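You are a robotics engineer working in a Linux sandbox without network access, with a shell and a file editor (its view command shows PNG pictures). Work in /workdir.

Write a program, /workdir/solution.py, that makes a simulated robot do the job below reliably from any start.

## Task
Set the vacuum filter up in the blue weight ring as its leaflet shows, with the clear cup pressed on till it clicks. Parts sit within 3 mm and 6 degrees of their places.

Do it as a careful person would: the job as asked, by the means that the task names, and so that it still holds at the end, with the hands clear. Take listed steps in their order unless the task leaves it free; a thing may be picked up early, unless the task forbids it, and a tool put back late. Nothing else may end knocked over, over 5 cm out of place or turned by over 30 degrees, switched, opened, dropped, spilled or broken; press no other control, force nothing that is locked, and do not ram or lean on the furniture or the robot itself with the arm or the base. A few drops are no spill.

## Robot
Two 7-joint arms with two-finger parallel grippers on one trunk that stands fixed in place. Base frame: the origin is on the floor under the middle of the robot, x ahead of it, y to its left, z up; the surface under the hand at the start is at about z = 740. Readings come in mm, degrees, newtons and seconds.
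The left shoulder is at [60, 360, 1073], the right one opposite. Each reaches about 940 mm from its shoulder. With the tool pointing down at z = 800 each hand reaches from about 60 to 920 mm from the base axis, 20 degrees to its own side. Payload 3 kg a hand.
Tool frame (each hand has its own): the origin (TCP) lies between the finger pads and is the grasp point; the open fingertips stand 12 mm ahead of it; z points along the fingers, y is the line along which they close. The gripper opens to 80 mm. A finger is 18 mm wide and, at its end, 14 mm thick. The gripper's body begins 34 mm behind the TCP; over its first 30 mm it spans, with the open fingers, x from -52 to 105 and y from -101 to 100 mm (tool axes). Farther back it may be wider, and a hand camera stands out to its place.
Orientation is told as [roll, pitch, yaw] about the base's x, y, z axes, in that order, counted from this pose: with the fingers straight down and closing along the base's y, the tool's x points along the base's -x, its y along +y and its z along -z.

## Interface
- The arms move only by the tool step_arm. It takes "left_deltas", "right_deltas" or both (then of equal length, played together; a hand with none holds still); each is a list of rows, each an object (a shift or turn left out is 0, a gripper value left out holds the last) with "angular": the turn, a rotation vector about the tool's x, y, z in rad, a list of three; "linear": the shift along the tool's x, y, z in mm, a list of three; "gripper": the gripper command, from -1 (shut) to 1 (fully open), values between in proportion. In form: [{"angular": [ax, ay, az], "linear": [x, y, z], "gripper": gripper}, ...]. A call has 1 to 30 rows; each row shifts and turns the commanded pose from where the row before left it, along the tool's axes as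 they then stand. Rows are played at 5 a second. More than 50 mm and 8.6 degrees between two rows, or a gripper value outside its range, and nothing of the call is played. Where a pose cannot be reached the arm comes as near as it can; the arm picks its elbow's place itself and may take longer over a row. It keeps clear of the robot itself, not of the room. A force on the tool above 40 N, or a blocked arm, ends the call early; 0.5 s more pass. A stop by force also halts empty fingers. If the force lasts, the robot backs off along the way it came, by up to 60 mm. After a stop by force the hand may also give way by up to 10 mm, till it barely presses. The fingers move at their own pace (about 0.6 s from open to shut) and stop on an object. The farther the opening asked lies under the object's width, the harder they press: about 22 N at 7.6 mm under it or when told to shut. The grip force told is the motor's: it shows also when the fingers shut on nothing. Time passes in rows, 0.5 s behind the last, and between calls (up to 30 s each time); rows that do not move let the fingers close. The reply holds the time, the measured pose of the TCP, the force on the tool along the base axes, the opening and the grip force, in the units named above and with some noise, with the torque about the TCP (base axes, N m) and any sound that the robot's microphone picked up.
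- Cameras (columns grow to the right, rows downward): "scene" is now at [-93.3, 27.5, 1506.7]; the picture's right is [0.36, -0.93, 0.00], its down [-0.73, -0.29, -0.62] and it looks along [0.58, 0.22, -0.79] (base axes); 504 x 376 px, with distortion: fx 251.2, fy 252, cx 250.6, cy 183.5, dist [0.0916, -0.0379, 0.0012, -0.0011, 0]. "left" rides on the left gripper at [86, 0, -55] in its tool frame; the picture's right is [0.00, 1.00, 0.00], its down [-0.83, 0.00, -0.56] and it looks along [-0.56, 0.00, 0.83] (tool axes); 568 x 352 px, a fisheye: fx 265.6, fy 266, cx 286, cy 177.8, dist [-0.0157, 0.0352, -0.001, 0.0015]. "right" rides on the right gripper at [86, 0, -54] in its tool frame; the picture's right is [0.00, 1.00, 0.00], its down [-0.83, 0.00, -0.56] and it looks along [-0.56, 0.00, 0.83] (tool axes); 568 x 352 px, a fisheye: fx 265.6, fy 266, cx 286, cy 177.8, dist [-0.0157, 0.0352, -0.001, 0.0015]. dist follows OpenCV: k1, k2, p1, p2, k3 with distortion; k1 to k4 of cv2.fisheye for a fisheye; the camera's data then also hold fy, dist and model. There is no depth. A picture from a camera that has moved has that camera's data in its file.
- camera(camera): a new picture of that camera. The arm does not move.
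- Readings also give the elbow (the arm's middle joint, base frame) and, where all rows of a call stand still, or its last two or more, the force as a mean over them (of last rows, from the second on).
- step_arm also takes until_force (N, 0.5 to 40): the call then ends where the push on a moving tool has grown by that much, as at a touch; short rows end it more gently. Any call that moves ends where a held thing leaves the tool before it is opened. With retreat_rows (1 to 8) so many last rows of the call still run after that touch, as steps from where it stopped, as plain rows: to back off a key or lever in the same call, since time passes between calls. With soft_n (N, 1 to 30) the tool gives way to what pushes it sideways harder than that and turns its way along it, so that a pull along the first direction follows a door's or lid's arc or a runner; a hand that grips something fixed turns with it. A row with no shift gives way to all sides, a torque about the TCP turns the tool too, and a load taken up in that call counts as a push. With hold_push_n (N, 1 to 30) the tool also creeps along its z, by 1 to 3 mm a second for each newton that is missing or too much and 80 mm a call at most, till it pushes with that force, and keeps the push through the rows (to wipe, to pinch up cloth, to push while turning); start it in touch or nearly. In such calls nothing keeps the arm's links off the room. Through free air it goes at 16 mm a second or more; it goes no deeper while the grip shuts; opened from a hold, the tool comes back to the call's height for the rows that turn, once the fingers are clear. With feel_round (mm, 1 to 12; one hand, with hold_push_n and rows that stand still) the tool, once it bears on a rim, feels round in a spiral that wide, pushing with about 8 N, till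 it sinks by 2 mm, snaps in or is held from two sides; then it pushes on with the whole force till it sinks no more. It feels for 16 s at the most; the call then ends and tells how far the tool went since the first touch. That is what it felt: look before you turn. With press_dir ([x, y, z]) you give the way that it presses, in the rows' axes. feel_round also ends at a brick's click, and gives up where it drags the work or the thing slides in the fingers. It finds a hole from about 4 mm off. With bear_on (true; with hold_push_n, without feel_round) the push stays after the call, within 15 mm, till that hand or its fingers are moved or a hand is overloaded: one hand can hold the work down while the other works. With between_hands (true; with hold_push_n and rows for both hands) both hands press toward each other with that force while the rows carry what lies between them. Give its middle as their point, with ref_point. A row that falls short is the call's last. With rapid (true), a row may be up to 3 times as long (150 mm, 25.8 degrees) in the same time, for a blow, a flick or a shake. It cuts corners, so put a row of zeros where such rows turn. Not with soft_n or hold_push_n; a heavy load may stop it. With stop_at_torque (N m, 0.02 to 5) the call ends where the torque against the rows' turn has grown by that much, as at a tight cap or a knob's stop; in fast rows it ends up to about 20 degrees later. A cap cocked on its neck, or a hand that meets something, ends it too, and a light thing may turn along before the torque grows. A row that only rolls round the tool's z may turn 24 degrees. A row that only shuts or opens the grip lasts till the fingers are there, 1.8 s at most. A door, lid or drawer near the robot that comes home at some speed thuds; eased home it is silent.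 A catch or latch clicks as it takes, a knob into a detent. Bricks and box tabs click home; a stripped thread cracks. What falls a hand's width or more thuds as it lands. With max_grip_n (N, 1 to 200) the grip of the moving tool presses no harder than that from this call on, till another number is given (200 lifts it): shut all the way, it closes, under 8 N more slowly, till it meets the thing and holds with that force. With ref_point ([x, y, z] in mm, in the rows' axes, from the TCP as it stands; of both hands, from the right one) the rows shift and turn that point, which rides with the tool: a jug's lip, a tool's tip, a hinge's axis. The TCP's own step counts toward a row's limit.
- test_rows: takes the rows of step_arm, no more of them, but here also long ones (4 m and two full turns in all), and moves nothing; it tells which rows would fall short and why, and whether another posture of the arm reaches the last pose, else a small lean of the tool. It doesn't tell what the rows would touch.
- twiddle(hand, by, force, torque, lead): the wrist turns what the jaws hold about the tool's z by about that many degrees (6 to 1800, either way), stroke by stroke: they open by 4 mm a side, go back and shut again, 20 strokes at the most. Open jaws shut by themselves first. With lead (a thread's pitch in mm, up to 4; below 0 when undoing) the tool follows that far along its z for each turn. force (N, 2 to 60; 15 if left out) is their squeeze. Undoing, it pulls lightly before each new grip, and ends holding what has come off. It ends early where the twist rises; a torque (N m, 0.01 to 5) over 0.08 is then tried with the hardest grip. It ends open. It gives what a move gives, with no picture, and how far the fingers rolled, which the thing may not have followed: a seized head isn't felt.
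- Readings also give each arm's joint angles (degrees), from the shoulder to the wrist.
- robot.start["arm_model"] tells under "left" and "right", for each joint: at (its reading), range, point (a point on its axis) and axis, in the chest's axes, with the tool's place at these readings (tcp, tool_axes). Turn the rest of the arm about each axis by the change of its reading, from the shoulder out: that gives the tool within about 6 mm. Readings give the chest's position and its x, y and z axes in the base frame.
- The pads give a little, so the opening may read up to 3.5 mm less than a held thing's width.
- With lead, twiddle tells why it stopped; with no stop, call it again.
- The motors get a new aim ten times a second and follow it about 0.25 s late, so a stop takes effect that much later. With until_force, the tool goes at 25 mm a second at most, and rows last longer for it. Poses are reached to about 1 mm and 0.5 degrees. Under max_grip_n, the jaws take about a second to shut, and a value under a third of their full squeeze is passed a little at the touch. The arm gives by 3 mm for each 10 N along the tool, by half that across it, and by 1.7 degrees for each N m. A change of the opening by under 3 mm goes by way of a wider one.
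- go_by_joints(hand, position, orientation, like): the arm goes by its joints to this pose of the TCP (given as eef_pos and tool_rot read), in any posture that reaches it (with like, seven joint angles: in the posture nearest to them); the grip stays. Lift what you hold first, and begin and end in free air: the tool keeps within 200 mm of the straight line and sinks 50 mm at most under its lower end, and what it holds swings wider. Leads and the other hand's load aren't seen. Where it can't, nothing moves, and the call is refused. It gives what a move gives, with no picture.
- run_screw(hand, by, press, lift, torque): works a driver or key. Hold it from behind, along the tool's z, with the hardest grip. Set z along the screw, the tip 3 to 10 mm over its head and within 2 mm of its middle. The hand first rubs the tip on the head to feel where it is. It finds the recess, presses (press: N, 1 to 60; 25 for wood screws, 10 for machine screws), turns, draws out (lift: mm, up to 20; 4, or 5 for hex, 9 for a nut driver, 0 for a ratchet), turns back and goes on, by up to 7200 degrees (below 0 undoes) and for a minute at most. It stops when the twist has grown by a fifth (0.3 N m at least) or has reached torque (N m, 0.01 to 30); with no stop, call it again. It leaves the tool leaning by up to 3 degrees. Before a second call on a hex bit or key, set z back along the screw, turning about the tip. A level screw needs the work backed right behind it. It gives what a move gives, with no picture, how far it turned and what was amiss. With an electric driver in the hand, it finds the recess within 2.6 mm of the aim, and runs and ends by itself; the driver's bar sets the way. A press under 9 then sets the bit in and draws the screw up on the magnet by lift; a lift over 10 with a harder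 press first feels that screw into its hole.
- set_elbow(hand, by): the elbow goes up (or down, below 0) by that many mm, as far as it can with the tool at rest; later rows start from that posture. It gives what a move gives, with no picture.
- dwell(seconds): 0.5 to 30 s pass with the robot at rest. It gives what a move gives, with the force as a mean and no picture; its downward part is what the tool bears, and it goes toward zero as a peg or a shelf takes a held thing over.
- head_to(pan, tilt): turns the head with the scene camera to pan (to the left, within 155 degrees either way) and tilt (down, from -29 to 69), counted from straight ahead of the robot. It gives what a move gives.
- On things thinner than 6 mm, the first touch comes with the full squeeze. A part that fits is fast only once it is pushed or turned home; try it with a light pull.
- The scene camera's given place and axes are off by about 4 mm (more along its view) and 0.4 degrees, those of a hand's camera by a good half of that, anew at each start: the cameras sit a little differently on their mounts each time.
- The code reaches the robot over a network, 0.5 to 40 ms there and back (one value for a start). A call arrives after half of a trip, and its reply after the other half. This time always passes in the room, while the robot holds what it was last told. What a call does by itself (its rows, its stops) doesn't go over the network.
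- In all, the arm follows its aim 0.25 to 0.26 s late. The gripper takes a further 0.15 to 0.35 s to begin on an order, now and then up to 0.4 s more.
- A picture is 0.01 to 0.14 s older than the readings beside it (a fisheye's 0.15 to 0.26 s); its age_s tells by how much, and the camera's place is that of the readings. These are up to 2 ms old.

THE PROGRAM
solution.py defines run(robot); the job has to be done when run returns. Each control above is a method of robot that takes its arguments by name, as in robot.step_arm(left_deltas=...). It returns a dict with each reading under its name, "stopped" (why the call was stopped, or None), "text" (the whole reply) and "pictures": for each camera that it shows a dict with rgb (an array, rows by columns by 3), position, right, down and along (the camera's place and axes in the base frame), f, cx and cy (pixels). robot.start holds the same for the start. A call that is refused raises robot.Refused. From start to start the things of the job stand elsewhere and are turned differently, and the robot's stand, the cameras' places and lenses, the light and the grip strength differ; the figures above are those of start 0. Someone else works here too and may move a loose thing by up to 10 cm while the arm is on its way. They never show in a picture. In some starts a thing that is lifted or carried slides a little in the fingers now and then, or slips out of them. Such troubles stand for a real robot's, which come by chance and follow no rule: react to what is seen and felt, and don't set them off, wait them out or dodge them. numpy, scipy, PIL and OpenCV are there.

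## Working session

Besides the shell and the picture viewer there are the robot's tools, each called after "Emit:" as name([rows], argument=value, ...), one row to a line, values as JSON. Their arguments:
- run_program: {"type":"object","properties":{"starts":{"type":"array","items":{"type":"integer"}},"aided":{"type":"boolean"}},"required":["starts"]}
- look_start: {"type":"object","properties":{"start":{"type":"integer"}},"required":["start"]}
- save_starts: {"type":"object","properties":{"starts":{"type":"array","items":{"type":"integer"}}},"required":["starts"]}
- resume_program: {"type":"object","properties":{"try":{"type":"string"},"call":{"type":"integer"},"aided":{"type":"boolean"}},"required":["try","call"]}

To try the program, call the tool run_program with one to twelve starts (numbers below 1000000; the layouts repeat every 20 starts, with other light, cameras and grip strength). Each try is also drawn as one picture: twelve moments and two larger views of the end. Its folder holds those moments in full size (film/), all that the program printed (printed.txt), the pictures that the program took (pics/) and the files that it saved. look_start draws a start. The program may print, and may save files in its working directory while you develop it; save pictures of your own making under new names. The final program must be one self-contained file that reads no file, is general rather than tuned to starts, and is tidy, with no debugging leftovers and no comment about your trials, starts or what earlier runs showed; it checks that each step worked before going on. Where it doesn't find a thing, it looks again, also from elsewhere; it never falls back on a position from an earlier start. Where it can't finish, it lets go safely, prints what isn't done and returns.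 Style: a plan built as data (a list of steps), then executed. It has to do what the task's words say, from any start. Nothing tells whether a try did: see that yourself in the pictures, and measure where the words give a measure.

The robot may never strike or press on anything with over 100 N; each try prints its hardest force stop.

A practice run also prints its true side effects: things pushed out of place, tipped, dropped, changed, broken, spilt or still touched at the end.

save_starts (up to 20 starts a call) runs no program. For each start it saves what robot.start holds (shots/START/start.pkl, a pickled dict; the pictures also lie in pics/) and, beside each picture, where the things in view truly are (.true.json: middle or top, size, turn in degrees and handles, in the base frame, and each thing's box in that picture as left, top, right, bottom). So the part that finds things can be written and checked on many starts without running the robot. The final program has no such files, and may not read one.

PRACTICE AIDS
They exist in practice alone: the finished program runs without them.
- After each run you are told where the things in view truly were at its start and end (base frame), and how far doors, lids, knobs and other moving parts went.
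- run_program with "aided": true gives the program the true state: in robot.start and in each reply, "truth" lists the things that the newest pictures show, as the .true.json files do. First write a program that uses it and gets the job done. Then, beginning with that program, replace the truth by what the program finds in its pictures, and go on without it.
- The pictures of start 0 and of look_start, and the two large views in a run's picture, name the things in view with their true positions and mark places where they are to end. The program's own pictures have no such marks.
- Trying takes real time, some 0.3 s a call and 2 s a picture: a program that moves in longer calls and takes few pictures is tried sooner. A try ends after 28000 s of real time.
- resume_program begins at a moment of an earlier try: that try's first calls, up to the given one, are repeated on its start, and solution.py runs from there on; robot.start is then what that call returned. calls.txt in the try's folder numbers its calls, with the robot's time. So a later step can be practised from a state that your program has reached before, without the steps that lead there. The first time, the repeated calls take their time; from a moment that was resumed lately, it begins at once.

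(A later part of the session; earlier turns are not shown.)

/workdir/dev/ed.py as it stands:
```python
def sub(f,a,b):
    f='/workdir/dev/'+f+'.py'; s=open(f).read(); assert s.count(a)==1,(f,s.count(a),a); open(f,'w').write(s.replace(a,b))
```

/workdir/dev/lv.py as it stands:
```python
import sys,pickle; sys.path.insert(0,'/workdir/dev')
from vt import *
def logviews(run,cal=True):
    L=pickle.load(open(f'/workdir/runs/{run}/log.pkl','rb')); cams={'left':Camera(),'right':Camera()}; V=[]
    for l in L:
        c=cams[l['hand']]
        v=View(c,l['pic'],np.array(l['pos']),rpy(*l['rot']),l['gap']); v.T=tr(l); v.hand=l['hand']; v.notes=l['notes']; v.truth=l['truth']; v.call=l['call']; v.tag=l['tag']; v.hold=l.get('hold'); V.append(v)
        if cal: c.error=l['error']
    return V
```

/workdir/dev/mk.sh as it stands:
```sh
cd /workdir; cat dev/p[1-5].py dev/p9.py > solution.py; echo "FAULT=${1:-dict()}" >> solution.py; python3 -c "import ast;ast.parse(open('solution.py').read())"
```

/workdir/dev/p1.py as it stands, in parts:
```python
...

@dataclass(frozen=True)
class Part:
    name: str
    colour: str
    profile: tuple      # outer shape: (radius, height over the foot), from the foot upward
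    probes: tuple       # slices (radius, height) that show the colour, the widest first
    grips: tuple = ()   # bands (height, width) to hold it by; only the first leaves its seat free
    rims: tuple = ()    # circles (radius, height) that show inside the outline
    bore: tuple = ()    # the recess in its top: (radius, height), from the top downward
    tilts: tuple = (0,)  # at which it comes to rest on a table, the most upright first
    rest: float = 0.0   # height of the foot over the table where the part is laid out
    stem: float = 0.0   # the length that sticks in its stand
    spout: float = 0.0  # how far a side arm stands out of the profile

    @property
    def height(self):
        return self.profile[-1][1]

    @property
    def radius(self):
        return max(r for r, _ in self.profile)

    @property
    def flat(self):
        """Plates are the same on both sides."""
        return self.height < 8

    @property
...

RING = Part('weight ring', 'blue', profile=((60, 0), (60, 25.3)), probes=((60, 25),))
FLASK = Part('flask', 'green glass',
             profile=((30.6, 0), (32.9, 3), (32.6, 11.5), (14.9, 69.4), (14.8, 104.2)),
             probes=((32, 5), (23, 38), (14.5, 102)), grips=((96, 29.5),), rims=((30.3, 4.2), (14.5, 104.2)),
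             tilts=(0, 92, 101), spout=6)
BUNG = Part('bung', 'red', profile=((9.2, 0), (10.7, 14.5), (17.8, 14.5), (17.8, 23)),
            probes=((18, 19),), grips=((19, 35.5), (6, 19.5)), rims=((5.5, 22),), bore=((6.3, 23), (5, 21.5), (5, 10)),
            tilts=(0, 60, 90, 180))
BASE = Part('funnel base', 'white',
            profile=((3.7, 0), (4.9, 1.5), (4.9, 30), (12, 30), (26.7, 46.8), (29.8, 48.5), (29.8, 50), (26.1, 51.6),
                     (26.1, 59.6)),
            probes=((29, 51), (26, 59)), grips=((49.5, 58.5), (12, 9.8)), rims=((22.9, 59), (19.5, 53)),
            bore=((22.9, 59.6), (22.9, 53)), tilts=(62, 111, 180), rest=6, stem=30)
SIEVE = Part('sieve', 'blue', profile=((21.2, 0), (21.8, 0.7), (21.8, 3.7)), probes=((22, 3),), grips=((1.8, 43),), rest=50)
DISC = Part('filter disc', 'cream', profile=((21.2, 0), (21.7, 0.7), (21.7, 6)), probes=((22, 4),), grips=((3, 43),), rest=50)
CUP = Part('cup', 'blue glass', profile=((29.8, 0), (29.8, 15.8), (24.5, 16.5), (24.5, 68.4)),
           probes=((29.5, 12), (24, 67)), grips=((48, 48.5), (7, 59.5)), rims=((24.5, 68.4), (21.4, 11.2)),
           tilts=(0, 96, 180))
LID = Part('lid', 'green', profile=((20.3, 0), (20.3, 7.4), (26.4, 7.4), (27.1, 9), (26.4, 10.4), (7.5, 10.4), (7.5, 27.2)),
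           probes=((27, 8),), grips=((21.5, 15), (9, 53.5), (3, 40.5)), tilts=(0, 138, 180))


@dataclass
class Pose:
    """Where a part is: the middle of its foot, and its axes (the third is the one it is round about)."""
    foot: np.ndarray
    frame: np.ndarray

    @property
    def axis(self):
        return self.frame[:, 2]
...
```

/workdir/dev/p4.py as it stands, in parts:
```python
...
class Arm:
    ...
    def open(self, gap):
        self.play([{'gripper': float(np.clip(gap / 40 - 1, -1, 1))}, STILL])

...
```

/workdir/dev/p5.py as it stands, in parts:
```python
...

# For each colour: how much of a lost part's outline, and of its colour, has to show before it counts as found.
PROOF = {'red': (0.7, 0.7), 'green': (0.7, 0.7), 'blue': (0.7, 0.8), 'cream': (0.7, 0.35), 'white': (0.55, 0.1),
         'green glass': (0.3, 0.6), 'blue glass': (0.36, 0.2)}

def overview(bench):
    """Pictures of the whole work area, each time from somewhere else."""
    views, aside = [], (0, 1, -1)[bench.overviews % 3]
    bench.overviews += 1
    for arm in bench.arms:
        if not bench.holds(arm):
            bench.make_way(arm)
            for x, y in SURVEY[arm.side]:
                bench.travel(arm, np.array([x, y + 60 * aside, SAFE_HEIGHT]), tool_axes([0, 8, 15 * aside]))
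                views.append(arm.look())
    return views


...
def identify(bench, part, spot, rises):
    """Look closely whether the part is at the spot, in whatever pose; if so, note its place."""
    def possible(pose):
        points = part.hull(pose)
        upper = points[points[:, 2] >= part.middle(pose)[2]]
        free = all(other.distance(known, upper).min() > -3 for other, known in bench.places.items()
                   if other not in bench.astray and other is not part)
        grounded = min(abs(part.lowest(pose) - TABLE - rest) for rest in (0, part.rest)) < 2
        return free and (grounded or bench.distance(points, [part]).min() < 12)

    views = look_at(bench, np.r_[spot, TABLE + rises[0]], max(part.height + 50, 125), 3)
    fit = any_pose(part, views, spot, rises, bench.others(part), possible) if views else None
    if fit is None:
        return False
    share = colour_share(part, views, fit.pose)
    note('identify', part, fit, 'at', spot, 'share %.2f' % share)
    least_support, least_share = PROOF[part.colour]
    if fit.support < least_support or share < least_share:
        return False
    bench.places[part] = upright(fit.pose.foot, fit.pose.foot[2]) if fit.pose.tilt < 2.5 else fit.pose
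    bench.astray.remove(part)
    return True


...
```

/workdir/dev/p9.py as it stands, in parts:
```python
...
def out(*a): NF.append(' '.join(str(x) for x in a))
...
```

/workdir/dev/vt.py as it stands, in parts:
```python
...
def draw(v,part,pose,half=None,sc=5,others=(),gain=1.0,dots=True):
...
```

```bash
cd /workdir/dev && python3 - <<'E'
from ed import sub
s=open('p1.py').read()
a=s.index("RING = Part("); b=s.index("@dataclass\nclass Pose")
s=s[:a]+'''RING = Part('weight ring', 'blue', profile=((60, 0), (60, 25.3)), probes=((60, 25),))
FLASK = Part('flask', 'green glass',
             profile=((30.6, 0), (32.9, 3), (32.6, 11.5), (14.9, 69.4), (14.8, 104.2)),
             probes=((32, 5), (23, 38), (14.5, 102)), grips=((96, 29.5),), rims=((30.3, 4.2), (14.5, 104.2)),
             tilts=(0, 92, 101), spout=6, sure=0.36, proof=(0.3, 0.6))
BUNG = Part('bung', 'red',
            profile=((9.2, 0), (10.7, 14.5), (17.8, 14.5), (17.8, 23)),
            probes=((18, 19),), grips=((19, 35.5), (6, 19.5)), rims=((5.5, 22),),
            bore=((6.3, 23), (5, 21.5), (5, 10)), tilts=(0, 60, 90, 180))
BASE = Part('funnel base', 'white',
            profile=((3.7, 0), (4.7, 1.5), (4.7, 30), (12, 30), (26.2, 44.6), (26.2, 48.3), (29.8, 48.5), (29.8, 50),
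                     (26.1, 51.6), (26.1, 59.6)),
            probes=((29, 51), (26, 59)), grips=((49.5, 58.5), (12, 9.8)), rims=((22.9, 59), (19.5, 53)),
            bore=((22.9, 59.6), (22.9, 53)), tilts=(62, 111, 180), rest=6, stem=30, sure=0.45, proof=(0.52, 0.1))
SIEVE = Part('sieve', 'blue',
             profile=((21.2, 0), (21.8, 0.7), (21.8, 3.7)),
             probes=((22, 3),), grips=((1.8, 43),), rest=50, proof=(0.7, 0.8))
DISC = Part('filter disc', 'cream',
            profile=((21.2, 0), (21.7, 0.7), (21.7, 6)),
            probes=((22, 4),), grips=((3, 43),), rest=50, proof=(0.7, 0.35))
CUP = Part('cup', 'blue glass',
           profile=((29.8, 0), (29.8, 15.8), (24.5, 16.5), (24.5, 68.4)),
           probes=((29.5, 12), (24, 67)), grips=((48, 48.5), (7, 59.5)), rims=((24.5, 68.4), (21.4, 11.2)),
           tilts=(0, 96, 180), sure=0.36, proof=(0.36, 0.2))
LID = Part('lid', 'green',
           profile=((20.3, 0), (20.3, 7.4), (26.4, 7.4), (27.1, 9), (26.4, 10.4), (7.5, 10.4), (7.5, 27.2)),
           probes=((27, 8),), grips=((21.5, 15), (9, 53.5), (3, 40.5)), tilts=(0, 138, 180))


'''+s[b:]
a=s.index("    profile: tuple      #"); b=s.index("    @property\n    def height")
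s=s[:a]+'''    profile: tuple              # outer shape: (radius, height over the foot), from the foot upward
    probes: tuple               # slices (radius, height) that show the colour, the widest first
    grips: tuple = ()           # bands (height, width) to hold it by; only the first leaves its seat free
    rims: tuple = ()            # circles (radius, height) that show inside the outline
    bore: tuple = ()            # the recess in its top: (radius, height), from the top downward
    tilts: tuple = (0,)         # at which it comes to rest on a table, the most upright first
    rest: float = 0.0           # height of the foot over the table where the part is laid out
    stem: float = 0.0           # the length that sticks in its stand
    spout: float = 0.0          # how far a side arm stands out of the profile
    sure: float = 0.55          # the share of its outline that has to show where it is expected
    proof: tuple = (0.7, 0.7)   # the shares of its outline and colour that have to show anywhere else

'''+s[b:]
open('p1.py','w').write(s)
sub('p1','''    @property
    def sure(self):
        """The share of its outline that the pictures have to bear out."""
        return 0.36 if 'glass' in self.colour else 0.55

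''','')
s=open('p5.py').read(); a=s.index("# For each colour: how"); b=s.index("def overview"); open('p5.py','w').write(s[:a]+s[b:])
sub('p5',"""    least_support, least_share = PROOF[part.colour]
    if fit.support < least_support or share < least_share:""","""    if fit.support < part.proof[0] or share < part.proof[1]:""")
E
sh mk.sh "dict(drop={'bung':1,'sieve':1,'lid':1},where=(0,1))"
```

```text
(no output)
```

Emit:
run_program(starts=[60,63,67], aided=true)

```text
start 60: the program ran to its end; ended at 1441 s after 582 calls; force stops 0; side effects: none; picture: runs/025_start60/film.png
truly, at the start (base frame, mm): flask weight ring middle [508.0, 156.0, 753.0], turned -25.0 degrees; side-arm flask middle [679.0, 49.0, 792.0], turned -92.0 degrees; rubber bung middle [430.0, 353.0, 751.0], turned -78.0 degrees; funnel base middle [625.0, -52.0, 776.0], turned -91.0 degrees; sieve plate middle [547.0, -50.0, 792.0], turned -91.0 degrees; filter disc middle [472.0, -49.0, 793.0], turned -91.0 degrees; funnel lid middle [366.0, 199.0, 753.0], turned 107.0 degrees; funnel cup middle [653.0, 155.0, 774.0], turned 59.0 degrees; funnel stand middle [547.0, -50.0, 765.0], turned -91.0 degrees; exhaust poppet middle [526.0, 430.0, 757.0], turned -90.0 degrees; exhaust cap middle [430.0, 560.0, 755.0], turned -90.0 degrees; pump vane middle [575.0, 430.0, 771.0], turned -90.0 degrees; tails jar middle [520.0, -175.0, 761.0], turned -90.0 degrees; drive coupling middle [495.0, 540.0, 750.0], turned -90.0 degrees; pump vane middle [622.0, 430.0, 771.0], turned -90.0 degrees; rotor stand middle [600.0, 430.0, 753.0], turned -90.0 degrees
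truly, at the end (base frame, mm): flask weight ring middle [508.0, 156.0, 753.0], turned -25.0 degrees; side-arm flask middle [507.0, 154.0, 800.0], turned -92.0 degrees; rubber bung middle [490.0, 234.0, 751.0], turned 107.0 degrees; funnel base middle [625.0, -52.0, 776.0], turned -91.0 degrees; sieve plate middle [547.0, -50.0, 792.0], turned -91.0 degrees; filter disc middle [472.0, -49.0, 793.0], turned -91.0 degrees; funnel lid middle [366.0, 199.0, 753.0], turned 107.0 degrees; funnel cup middle [653.0, 155.0, 774.0], turned 59.0 degrees; exhaust cap middle [430.0, 560.0, 755.0], turned -90.0 degrees; brown carton left bottom flap middle [428.0, -495.0, 748.0], turned to 0.0 degrees (shut 90.0, open 0.0); brown carton front bottom flap middle [424.0, -525.0, 742.0], turned to 0.0 degrees (shut 90.0, open 0.0); drive coupling middle [495.0, 540.0, 750.0], turned -90.0 degrees; brown carton left wall middle [515.0, -495.0, 748.0], turned to 2.0 degrees (shut 90.0, open 0.0); exhaust poppet middle [526.0, 430.0, 757.0], turned -90.0 degrees; inlet strainer middle [430.0, 640.0, 752.0], turned -90.0 degrees; brown carton middle [515.0, -525.0, 742.0], turned -90.0 degrees
truly, parts that move: brown carton left bottom flap turns from 90 (shut) to 0 (open) degrees: 0 at the start, 0 to 0 on the way, 0 at the end; brown carton front bottom flap turns from 90 (shut) to 0 (open) degrees: 0 at the start, 0 to 0 on the way, 0 at the end; brown carton left wall turns from 90 (shut) to 0 (open) degrees: 2 at the start, 2 to 2 on the way, 2 at the end; brown carton back bottom flap turns from 90 (shut) to 0 (open) degrees: 0 at the start, 0 to 0 on the way, 0 at the end; brown carton back wall turns from 90 (shut) to 0 (open) degrees: 178 at the start, 178 to 178 on the way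, 178 at the end
Setback: the left hand has lost what it held
Setback: the bung is not to be found
Setback: the bung is not to be found
Setback: the bung is not to be found
Not in place: bung, funnel base, sieve, filter disc, cup, lid

start 63: the program ran to its end; ended at 358 s after 175 calls; force stops 0; side effects: none; picture: runs/025_start63/film.png
truly, at the start (base frame, mm): flask weight ring middle [542.0, -41.0, 753.0], turned -71.0 degrees; side-arm flask middle [427.0, 104.0, 792.0], turned 29.0 degrees; rubber bung middle [421.0, -87.0, 751.0], turned -22.0 degrees; funnel base middle [592.0, -214.0, 776.0], turned -98.0 degrees; sieve plate middle [515.0, -203.0, 792.0], turned -98.0 degrees; filter disc middle [441.0, -193.0, 793.0], turned -98.0 degrees; funnel lid middle [320.0, 135.0, 753.0], turned -162.0 degrees; funnel cup middle [318.0, -93.0, 774.0], turned 64.0 degrees; shipping label middle [515.0, -450.0, 815.0], turned -90.0 degrees; tails jar middle [420.0, -325.0, 761.0], turned -90.0 degrees; funnel stand middle [515.0, -203.0, 765.0], turned -98.0 degrees; main jar middle [390.0, -405.0, 761.0], turned -90.0 degrees; label feeder middle [541.0, -450.0, 777.0], turned -90.0 degrees; vacuum filter leaflet middle [754.0, -11.0, 873.0], turned -85.0 degrees; heads jar middle [390.0, -485.0, 761.0], turned -90.0 degrees; slotted rotor middle [574.0, 280.0, 782.0], turned -90.0 degrees
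truly, at the end (base frame, mm): flask weight ring middle [542.0, -41.0, 753.0], turned -71.0 degrees; side-arm flask middle [409.0, 141.0, 763.0], turned 57.0 degrees; rubber bung middle [421.0, -87.0, 751.0], turned -22.0 degrees; funnel base middle [592.0, -214.0, 776.0], turned -98.0 degrees; sieve plate middle [515.0, -203.0, 792.0], turned -98.0 degrees; filter disc middle [441.0, -193.0, 793.0], turned -98.0 degrees; funnel lid middle [314.0, 135.0, 753.0], turned -162.0 degrees; funnel cup middle [318.0, -93.0, 774.0], turned 64.0 degrees; shipping label middle [515.0, -450.0, 815.0], turned -90.0 degrees; heads jar middle [390.0, -485.0, 761.0], turned -90.0 degrees; brass thumb nut middle [395.0, 515.0, 748.0], turned -90.0 degrees; inlet strainer middle [330.0, 490.0, 752.0], turned -90.0 degrees; brass thumb nut middle [395.0, 455.0, 748.0], turned -90.0 degrees; main jar middle [390.0, -405.0, 761.0], turned -90.0 degrees; exhaust cap middle [330.0, 410.0, 755.0], turned -90.0 degrees; pump block middle [490.0, 470.0, 775.0], turned -90.0 degrees
truly, parts that move: brown carton left wall turns from 90 (shut) to 0 (open) degrees: 2 at the start, 2 to 2 on the way, 2 at the end; brown carton left bottom flap turns from 90 (shut) to 0 (open) degrees: 0 at the start, 0 to 0 on the way, 0 at the end
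Setback: the right hand has lost what it held
Setback: no hand gets at the flask
Setback: no hand gets at the flask
Setback: no hand gets at the flask
Not in place: flask, bung, funnel base, sieve, filter disc, cup, lid

start 67: the program ran to its end; ended at 429 s after 255 calls; force stops 0; side effects: vf cone is still touched; picture: runs/025_start67/film.png
truly, at the start (base frame, mm): flask weight ring middle [609.0, 42.0, 753.0], turned -10.0 degrees; side-arm flask middle [744.0, 168.0, 792.0], turned 81.0 degrees; rubber bung middle [483.0, 148.0, 751.0], turned 13.0 degrees; funnel base middle [635.0, -128.0, 776.0], turned -92.0 degrees; sieve plate middle [557.0, -126.0, 792.0], turned -92.0 degrees; filter disc middle [482.0, -124.0, 793.0], turned -92.0 degrees; funnel lid middle [539.0, 278.0, 753.0], turned 12.0 degrees; funnel cup middle [594.0, 174.0, 774.0], turned -34.0 degrees; funnel stand middle [557.0, -126.0, 765.0], turned -92.0 degrees; tails jar middle [570.0, -225.0, 761.0], turned -90.0 degrees; exhaust poppet middle [576.0, 380.0, 757.0], turned -90.0 degrees; shipping label middle [665.0, -350.0, 815.0], turned -90.0 degrees; pump vane middle [625.0, 380.0, 771.0], turned -90.0 degrees; main jar middle [540.0, -305.0, 761.0], turned -90.0 degrees; pump vane middle [672.0, 380.0, 771.0], turned -90.0 degrees; exhaust cap middle [480.0, 510.0, 755.0], turned -90.0 degrees
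truly, at the end (base frame, mm): flask weight ring middle [609.0, 42.0, 753.0], turned -10.0 degrees; side-arm flask middle [609.0, 44.0, 800.0], turned 71.0 degrees; rubber bung middle [736.0, 32.0, 1073.0], turned -104.0 degrees; funnel base middle [635.0, -128.0, 776.0], turned -92.0 degrees; sieve plate middle [557.0, -126.0, 792.0], turned -92.0 degrees; filter disc middle [482.0, -124.0, 793.0], turned -92.0 degrees; funnel lid middle [539.0, 278.0, 753.0], turned 12.0 degrees; funnel cup middle [594.0, 174.0, 774.0], turned -34.0 degrees; vacuum filter leaflet middle [923.0, 108.0, 873.0], turned -94.0 degrees; exhaust cap middle [480.0, 510.0, 755.0], turned -90.0 degrees; inlet strainer middle [480.0, 590.0, 752.0], turned -90.0 degrees; drive coupling middle [545.0, 490.0, 750.0], turned -90.0 degrees; brass thumb nut middle [545.0, 555.0, 748.0], turned -90.0 degrees; brass thumb nut middle [545.0, 615.0, 748.0], turned -90.0 degrees; exhaust poppet middle [576.0, 380.0, 757.0], turned -90.0 degrees; funnel stand middle [557.0, -126.0, 765.0], turned -92.0 degrees
truly, parts that move: brown carton left bottom flap turns from 90 (shut) to 0 (open) degrees: 0 at the start, 0 to 0 on the way, 0 at the end; brown carton front bottom flap turns from 90 (shut) to 0 (open) degrees: 0 at the start, 0 to 0 on the way, 0 at the end; brown carton left wall turns from 90 (shut) to 0 (open) degrees: 2 at the start, 2 to 2 on the way, 2 at the end; brown carton back bottom flap turns from 90 (shut) to 0 (open) degrees: 0 at the start, 0 to 0 on the way, 0 at the end
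Setback: the left hand has lost what it held
Setback: the right arm does not get to [720. 228. 850.]
Setback: the right arm does not get to [ 707.  230. 1080.]
Setback: the right arm does not get to [ 707.  230. 1082.]
Setback: the right arm does not get to [ 707.  230. 1080.]
Setback: the right arm does not get to [ 707.  230. 1080.]
Setback: the right arm does not get to [ 707.  230. 1080.]
Not in place: bung, funnel base, sieve, filter disc, cup, lid
```

```bash
cd /workdir && for s in 60 63 67; do echo == $s; sed -n '/INJECT\|held thing/,$p' runs/025_start$s/notes.txt | cut -c1-240 | head -42; done; head -8 runs/025_start63/notes.txt | cut -c1-200
```

```text
== 60
   INJECT drop bung [504.6, 185.0, 897.9] []
   [call 114 t 175] [] the held thing left the tool [504.5, 185.0, 897.8] [383.2, -503.2, 1083.1]
 114 v19  setback              the left hand has lost what it held
 127 v21  ring     weight ring sup 0.92/372 foot [507.7 156.4 740. ] tilt 0.0 err [-0.3  0.4 -0.4] ttilt 0
 127 v21  placed   flask       sup 0.76/272 foot [507.6 157.1 748.3] tilt 0.4 err [0.4 0.3 0.4] ttilt 0 true [507.1 156.5 800. ] off [-0.2  0.7  0.3]
 140 v24  identify bung        sup 0.25/256 foot [483.1 168.4 858.3] tilt 177.9 err [ -7.2 -65.9  95.8] ttilt 180 at [507.4 156.6] share 0.13
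 169 v30  identify bung        sup 0.91/229 foot [490.6 234.5 763. ] tilt 180.0 err [0.6 0.5 0.5] ttilt 180 at [491.  235.1] share 0.69
 189 v33  identify bung        sup 0.62/122 foot [367.5 195.7 766.9] tilt 164.8 err [-121.2  -41.     4.8] ttilt 180 at [368.5 197.6] share 0.00
 230 v42  identify bung        sup 0.26/305 foot [506.8 419.3 757.8] tilt 90.0 err [ 22.5 195.2   6.8] ttilt 180 at [530.  432.5] share 0.00
 244 v45  identify bung        sup 0.47/222 foot [819.7 161.7 778.3] tilt 128.2 err [337.2 -77.3  20.2] ttilt 180 at [835.  157.5] share 0.00
 256 v48  identify bung        sup 0.27/306 foot [592.9 421.  748.2] tilt 60.0 err [ 93.  187.2   2.9] ttilt 180 at [580.  432.5] share 0.08
 268 v51  identify bung        sup 0.25/258 foot [597.8 443.2 763. ] tilt 180.0 err [107.8 209.2   0.5] ttilt 180 at [625.  432.5] share 0.04
 268 v51  setback              the bung is not to be found
 280 v53  ring     weight ring sup 0.93/368 foot [508.  156.2 740. ] tilt 0.0 err [ 0.   0.2 -0.4] ttilt 0
 280 v53  placed   flask       sup 0.73/269 foot [507.8 156.6 748.4] tilt 0.3 err [0.5 0.1 0.5] ttilt 0 true [507.1 156.5 800. ] off [-0.1  0.5  0.4]
 293 v56  identify bung        sup 0.27/256 foot [483.8 167.9 858.5] tilt 175.4 err [ -7.1 -66.   96.1] ttilt 180 at [507.4 156.6] share 0.12
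 322 v62  identify bung        sup 0.95/227 foot [490.5 234.3 763. ] tilt 180.0 err [0.5 0.3 0.5] ttilt 180 at [491.  235.1] share 0.69
 343 v65  identify bung        sup 0.35/200 foot [369.1 191.3 769.9] tilt 155.9 err [-117.5  -39.5    8.4] ttilt 180 at [373.5 197.6] share 0.00
 385 v74  identify bung        sup 0.33/247 foot [500.6 538.2 763. ] tilt 180.0 err [ 10.6 304.2   0.5] ttilt 180 at [487.5 522.5] share 0.14
 397 v77  identify bung        sup 0.27/304 foot [536.5 419.7 748.2] tilt 60.0 err [ 36.6 187.    2.9] ttilt 180 at [530.  432.5] share 0.00
 409 v80  identify bung        sup 0.36/251 foot [432.4 556.1 763. ] tilt 180.0 err [-57.6 322.1   0.5] ttilt 180 at [427.5 547.5] share 0.00
 423 v83  identify bung        sup 0.34/253 foot [ 519.4 -169.5  763. ] tilt 180.0 err [  29.4 -403.5    0.5] ttilt 180 at [ 515. -175.] share 0.85
 423 v83  setback              the bung is not to be found
 435 v85  ring     weight ring sup 0.92/368 foot [507.7 156.3 740. ] tilt 0.0 err [-0.3  0.3 -0.4] ttilt 0
 435 v85  placed   flask       sup 0.73/270 foot [507.4 156.6 748.4] tilt 0.2 err [0.2 0.1 0.5] ttilt 0 true [507.1 156.5 800. ] off [-0.4  0.5  0.4]
 448 v88  identify bung        sup 0.27/262 foot [483.4 169.1 858.6] tilt 176.3 err [ -7.  -65.6  96.1] ttilt 180 at [507.3 156.5] share 0.13
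 477 v94  identify bung        sup 0.94/225 foot [490.4 234.2 763. ] tilt 180.0 err [0.4 0.2 0.5] ttilt 180 at [491.  235.1] share 0.69
 497 v97  identify bung        sup 0.39/187 foot [370.1 189.3 769.2] tilt 152.0 err [-117.2  -40.     8. ] ttilt 180 at [373.5 197.6] share 0.00
 539 v106 identify bung        sup 0.26/305 foot [506.6 421.5 757.8] tilt 90.0 err [ 23.2 196.9   6.8] ttilt 180 at [530.  432.5] share 0.00
 551 v109 identify bung        sup 0.39/253 foot [432.2 556.7 763. ] tilt 180.0 err [-57.8 322.7   0.5] ttilt 180 at [430. 540.] share 0.00
 565 v112 identify bung        sup 0.47/219 foot [819.2 159.9 779.8] tilt 133.9 err [336.7 -77.8  20.8] ttilt 180 at [835.  157.5] share 0.00
 577 v115 identify bung        sup 0.28/296 foot [637.4 421.4 740. ] tilt 0.0 err [147.4 187.4   0.5] ttilt 180 at [627.5 432.5] share 0.09
 577 v115 setback              the bung is not to be found
== 63
   [call 81 t 128] [] stopped in row 8 (right hand): the held thing left the tool; the comma [382.6, 500.2, 1077.7] [528.8, -20.7, 885.9]
  81 v15  setback              the right hand has lost what it held
  95 v17  ring     weight ring sup 0.93/479 foot [541.9 -41.6 740. ] tilt 0.0 err [-0.1 -0.6 -0.4] ttilt 0
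 108 v20  identify flask       sup 0.21/578 foot [555.5   1.4 774.4] tilt 101.0 err [ 136.7 -187.4    1.5] ttilt 100 at [541.7 -41.3] share 0.00
 134 v26  identify flask       sup 0.21/596 foot [555.6   1.2 774.4] tilt 101.0 err [ 136.3 -187.4    1.5] ttilt 100 at [544.3 -42.8] share 0.00
 146 v29  identify flask       sup 0.37/1126 foot [453.5 113.9 774.4] tilt 101.0 err [ 1.2 -0.2  1.5] ttilt 100 at [441.8 132.2] share 0.87
 146 v29  setback              no hand gets at the flask
 159 v31  ring     weight ring sup 0.91/513 foot [541.9 -41.8 740. ] tilt 0.0 err [-0.1 -0.8 -0.4] ttilt 0
 159 v31  setback              no hand gets at the flask
 172 v33  ring     weight ring sup 0.93/513 foot [541.9 -41.7 740. ] tilt 0.0 err [-0.1 -0.7 -0.4] ttilt 0
 172 v33  setback              no hand gets at the flask
== 67
   INJECT drop bung [482.9, 148.7, 811.4] []
   [call 109 t 164] [] the held thing left the tool [482.9, 148.7, 811.4] [380.8, -500.2, 1080.9]
 109 v19  setback              the left hand has lost what it held
 122 v21  ring     weight ring sup 0.93/382 foot [608.8  41.7 740. ] tilt 0.0 err [-0.2 -0.3 -0.4] ttilt 0
 122 v21  placed   flask       sup 0.72/280 foot [608.4  41.5 748.6] tilt 0.0 err [ 0.2 -0.1  0.7] ttilt 0 true [608.2  41.6 800. ] off [-0.7 -0.2  0.6]
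 148 v27  identify bung        sup 0.87/320 foot [487.5 145.4 748.2] tilt 60.0 err [-0.5  0.3 -0.1] ttilt 58 at [498.3 141.2] share 0.99
 152 v27  grasp    bung        righting_holds right cost 42.0 [  0.  20. 156.] lean 80 35.5
 156 v28  look     bung        sup 0.97/115 foot [487.1 145.7 748.2] tilt 60.0 err [-0.9  0.7 -0.1] ttilt 58
 159 v29  look     bung        sup 0.87/125 foot [486.9 146.2 748.2] tilt 60.0 err [-1.1  1.  -0.1] ttilt 58
 165 v29  aside    bung        [715. 230.] tilt 30 [  0.  20. 155.] None
 170 v29  setback              the right arm does not get to [720. 228. 850.]
 184 v31  ring     weight ring sup 0.91/381 foot [609.   41.6 740. ] tilt 0.0 err [ 0.  -0.4 -0.4] ttilt 0
 184 v31  placed   flask       sup 0.74/282 foot [608.6  41.4 748.7] tilt 0.1 err [ 0.3 -0.2  0.8] ttilt 0 true [608.2  41.6 800. ] off [-0.6 -0.3  0.7]
 184 v31  aside    bung        [715. 230.] tilt 30 [ 0.  0. -0.] None
 189 v31  setback              the right arm does not get to [ 707.  230. 1080.]
 202 v33  ring     weight ring sup 0.91/378 foot [609.   41.7 740. ] tilt 0.0 err [ 0.  -0.3 -0.4] ttilt 0
 202 v33  placed   flask       sup 0.72/276 foot [608.6  41.1 748.2] tilt 0.2 err [ 0.4 -0.4  0.3] ttilt 0 true [608.2  41.6 800. ] off [-0.5 -0.5  0.2]
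 202 v33  aside    bung        [715. 230.] tilt 30 [-0.  0.  0.] None
 207 v33  setback              the right arm does not get to [ 707.  230. 1082.]
 222 v35  ring     weight ring sup 0.91/383 foot [608.9  41.5 740. ] tilt 0.0 err [-0.1 -0.5 -0.4] ttilt 0
 222 v35  placed   flask       sup 0.76/280 foot [608.4  40.9 748.4] tilt 0.2 err [ 0.3 -0.7  0.5] ttilt 0 true [608.2  41.6 800. ] off [-0.6 -0.7  0.4]
 222 v35  aside    bung        [715. 230.] tilt 30 [ 0. -0. -0.] None
 227 v35  setback              the right arm does not get to [ 707.  230. 1080.]
 242 v37  ring     weight ring sup 0.92/382 foot [608.8  41.7 740. ] tilt 0.0 err [-0.2 -0.3 -0.4] ttilt 0
 242 v37  placed   flask       sup 0.77/282 foot [608.3  41.2 748.5] tilt 0.1 err [ 0.1 -0.3  0.6] ttilt 0 true [608.2  41.6 800. ] off [-0.8 -0.4  0.5]
 242 v37  aside    bung        [715. 230.] tilt 30 [0. 0. 0.] None
 247 v37  setback              the right arm does not get to [ 707.  230. 1080.]
 250 v37  aside    bung        [715. 230.] tilt 30 [0. 0. 0.] None
  42 v9   cal      weight ring sup 0.93/765 foot [541.9 -41.4 740. ] tilt 0.0 err [-0.1 -0.4 -0.4] ttilt 0 [-0.9 -1.  -2.3  0.   0.2  0.1]
  58 v13  cal      weight ring sup 0.94/768 foot [541.7 -41.3 740. ] tilt 0.0 err [-0.3 -0.3 -0.4] ttilt 0 [-1.3  1.7 -1.9 -0.2  0.1  0. ]
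  62 v13  grasp    flask       direct_holds right cost 3.5 [ 0.  0. 50.] lean 0 29.5
  66 v14  look     flask       sup 0.64/318 foot [424.6 102.4 740. ] tilt 0.0 err [-0.2 -0.4  0.1] ttilt 0
  70 v15  look     flask       sup 0.69/383 foot [425. 103. 740.] tilt 0.0 err [0.2 0.2 0.1] ttilt 0
   [call 81 t 128] [] stopped in row 8 (right hand): the held thing left the tool; the comma [382.6, 500.2, 1077.7] [528.8, -20.7, 885.9]
  81 v15  setback              the right hand has lost what it held
  95 v17  ring     weight ring sup 0.93/479 foot [541.9 -41.6 740. ] tilt 0.0 err [-0.1 -0.6 -0.4] ttilt 0
```

View /workdir/runs/025_start63/film.png

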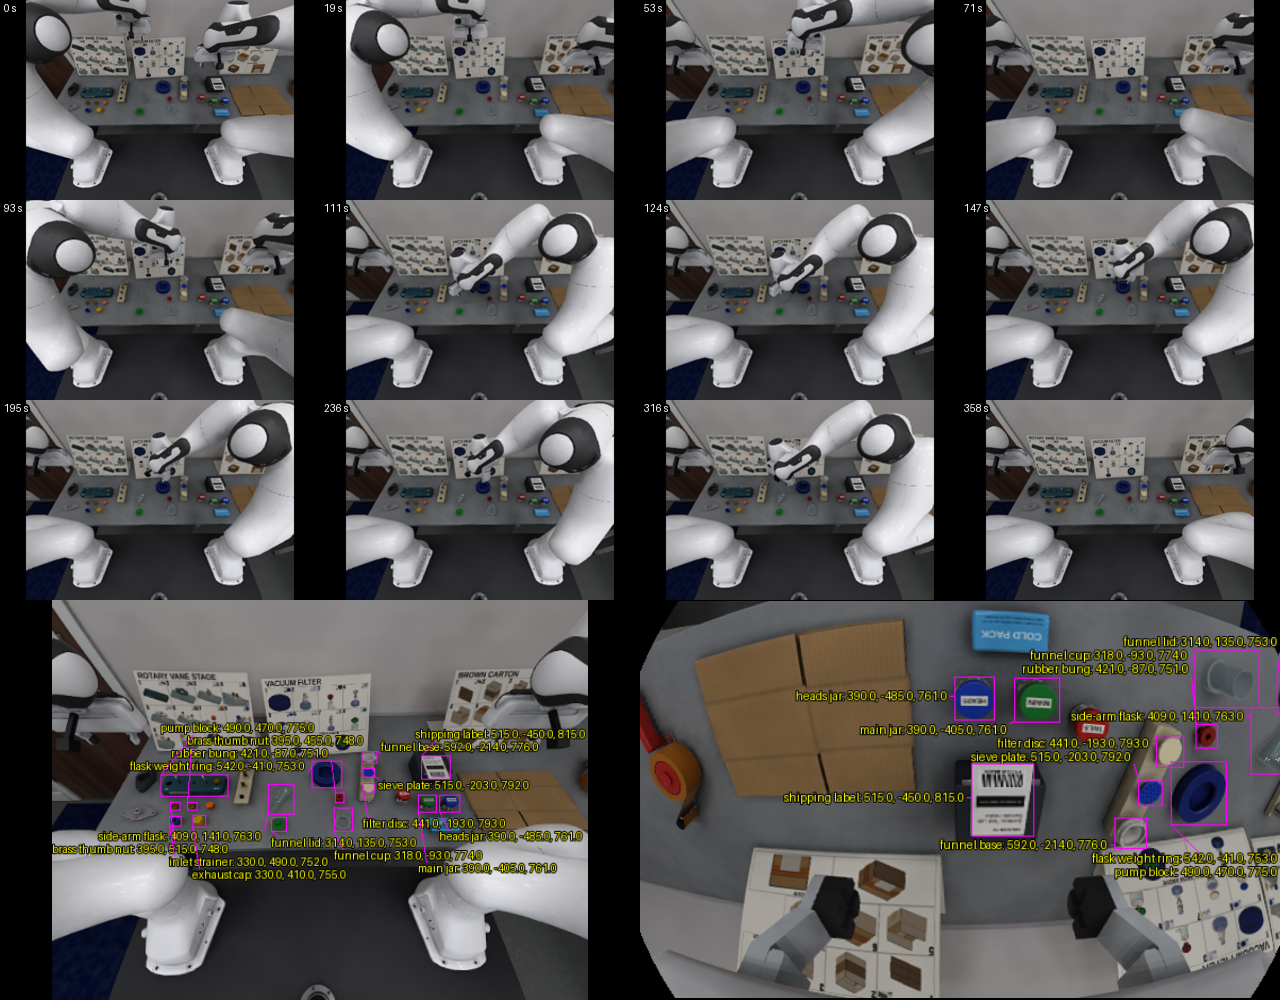

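```bash
cd /workdir && sed -n 74,84p runs/025_start63/calls.txt | cut -c1-260; ls runs/025_start63/film; cd dev; cat > x.py <<'E'
import sys; sys.path.insert(0,'/workdir/dev')
from lv import *
V=logviews('025_start63')
n=V[29].notes[0]; p=Pose(n[2],n[3]); n=V[15].notes[0]; q=Pose(n[2],n[3])
cv2.imwrite('/workdir/x.png',np.vstack([np.hstack([draw(v,FLASK,p,gain=2) for v in V[27:30]]),np.hstack([draw(v,FLASK,q,gain=2) for v in V[14:16]]+[draw(V[28],FLASK,p,gain=2.5,dots=False)])])[...,::-1])
E
python3 x.py
```

```text
74 118.7 s step_arm
75 120.4 s step_arm
76 121.5 s step_arm
77 123.0 s step_arm
78 124.3 s step_arm
79 124.4 s test_rows
80 125.5 s step_arm
81 127.5 s step_arm
82 128.4 s step_arm
83 129.7 s step_arm
84 131.2 s step_arm
00_0s.png
01_19s.png
02_53s.png
03_71s.png
04_93s.png
05_111s.png
06_124s.png
07_147s.png
08_195s.png
09_236s.png
10_316s.png
11_358s.png
```

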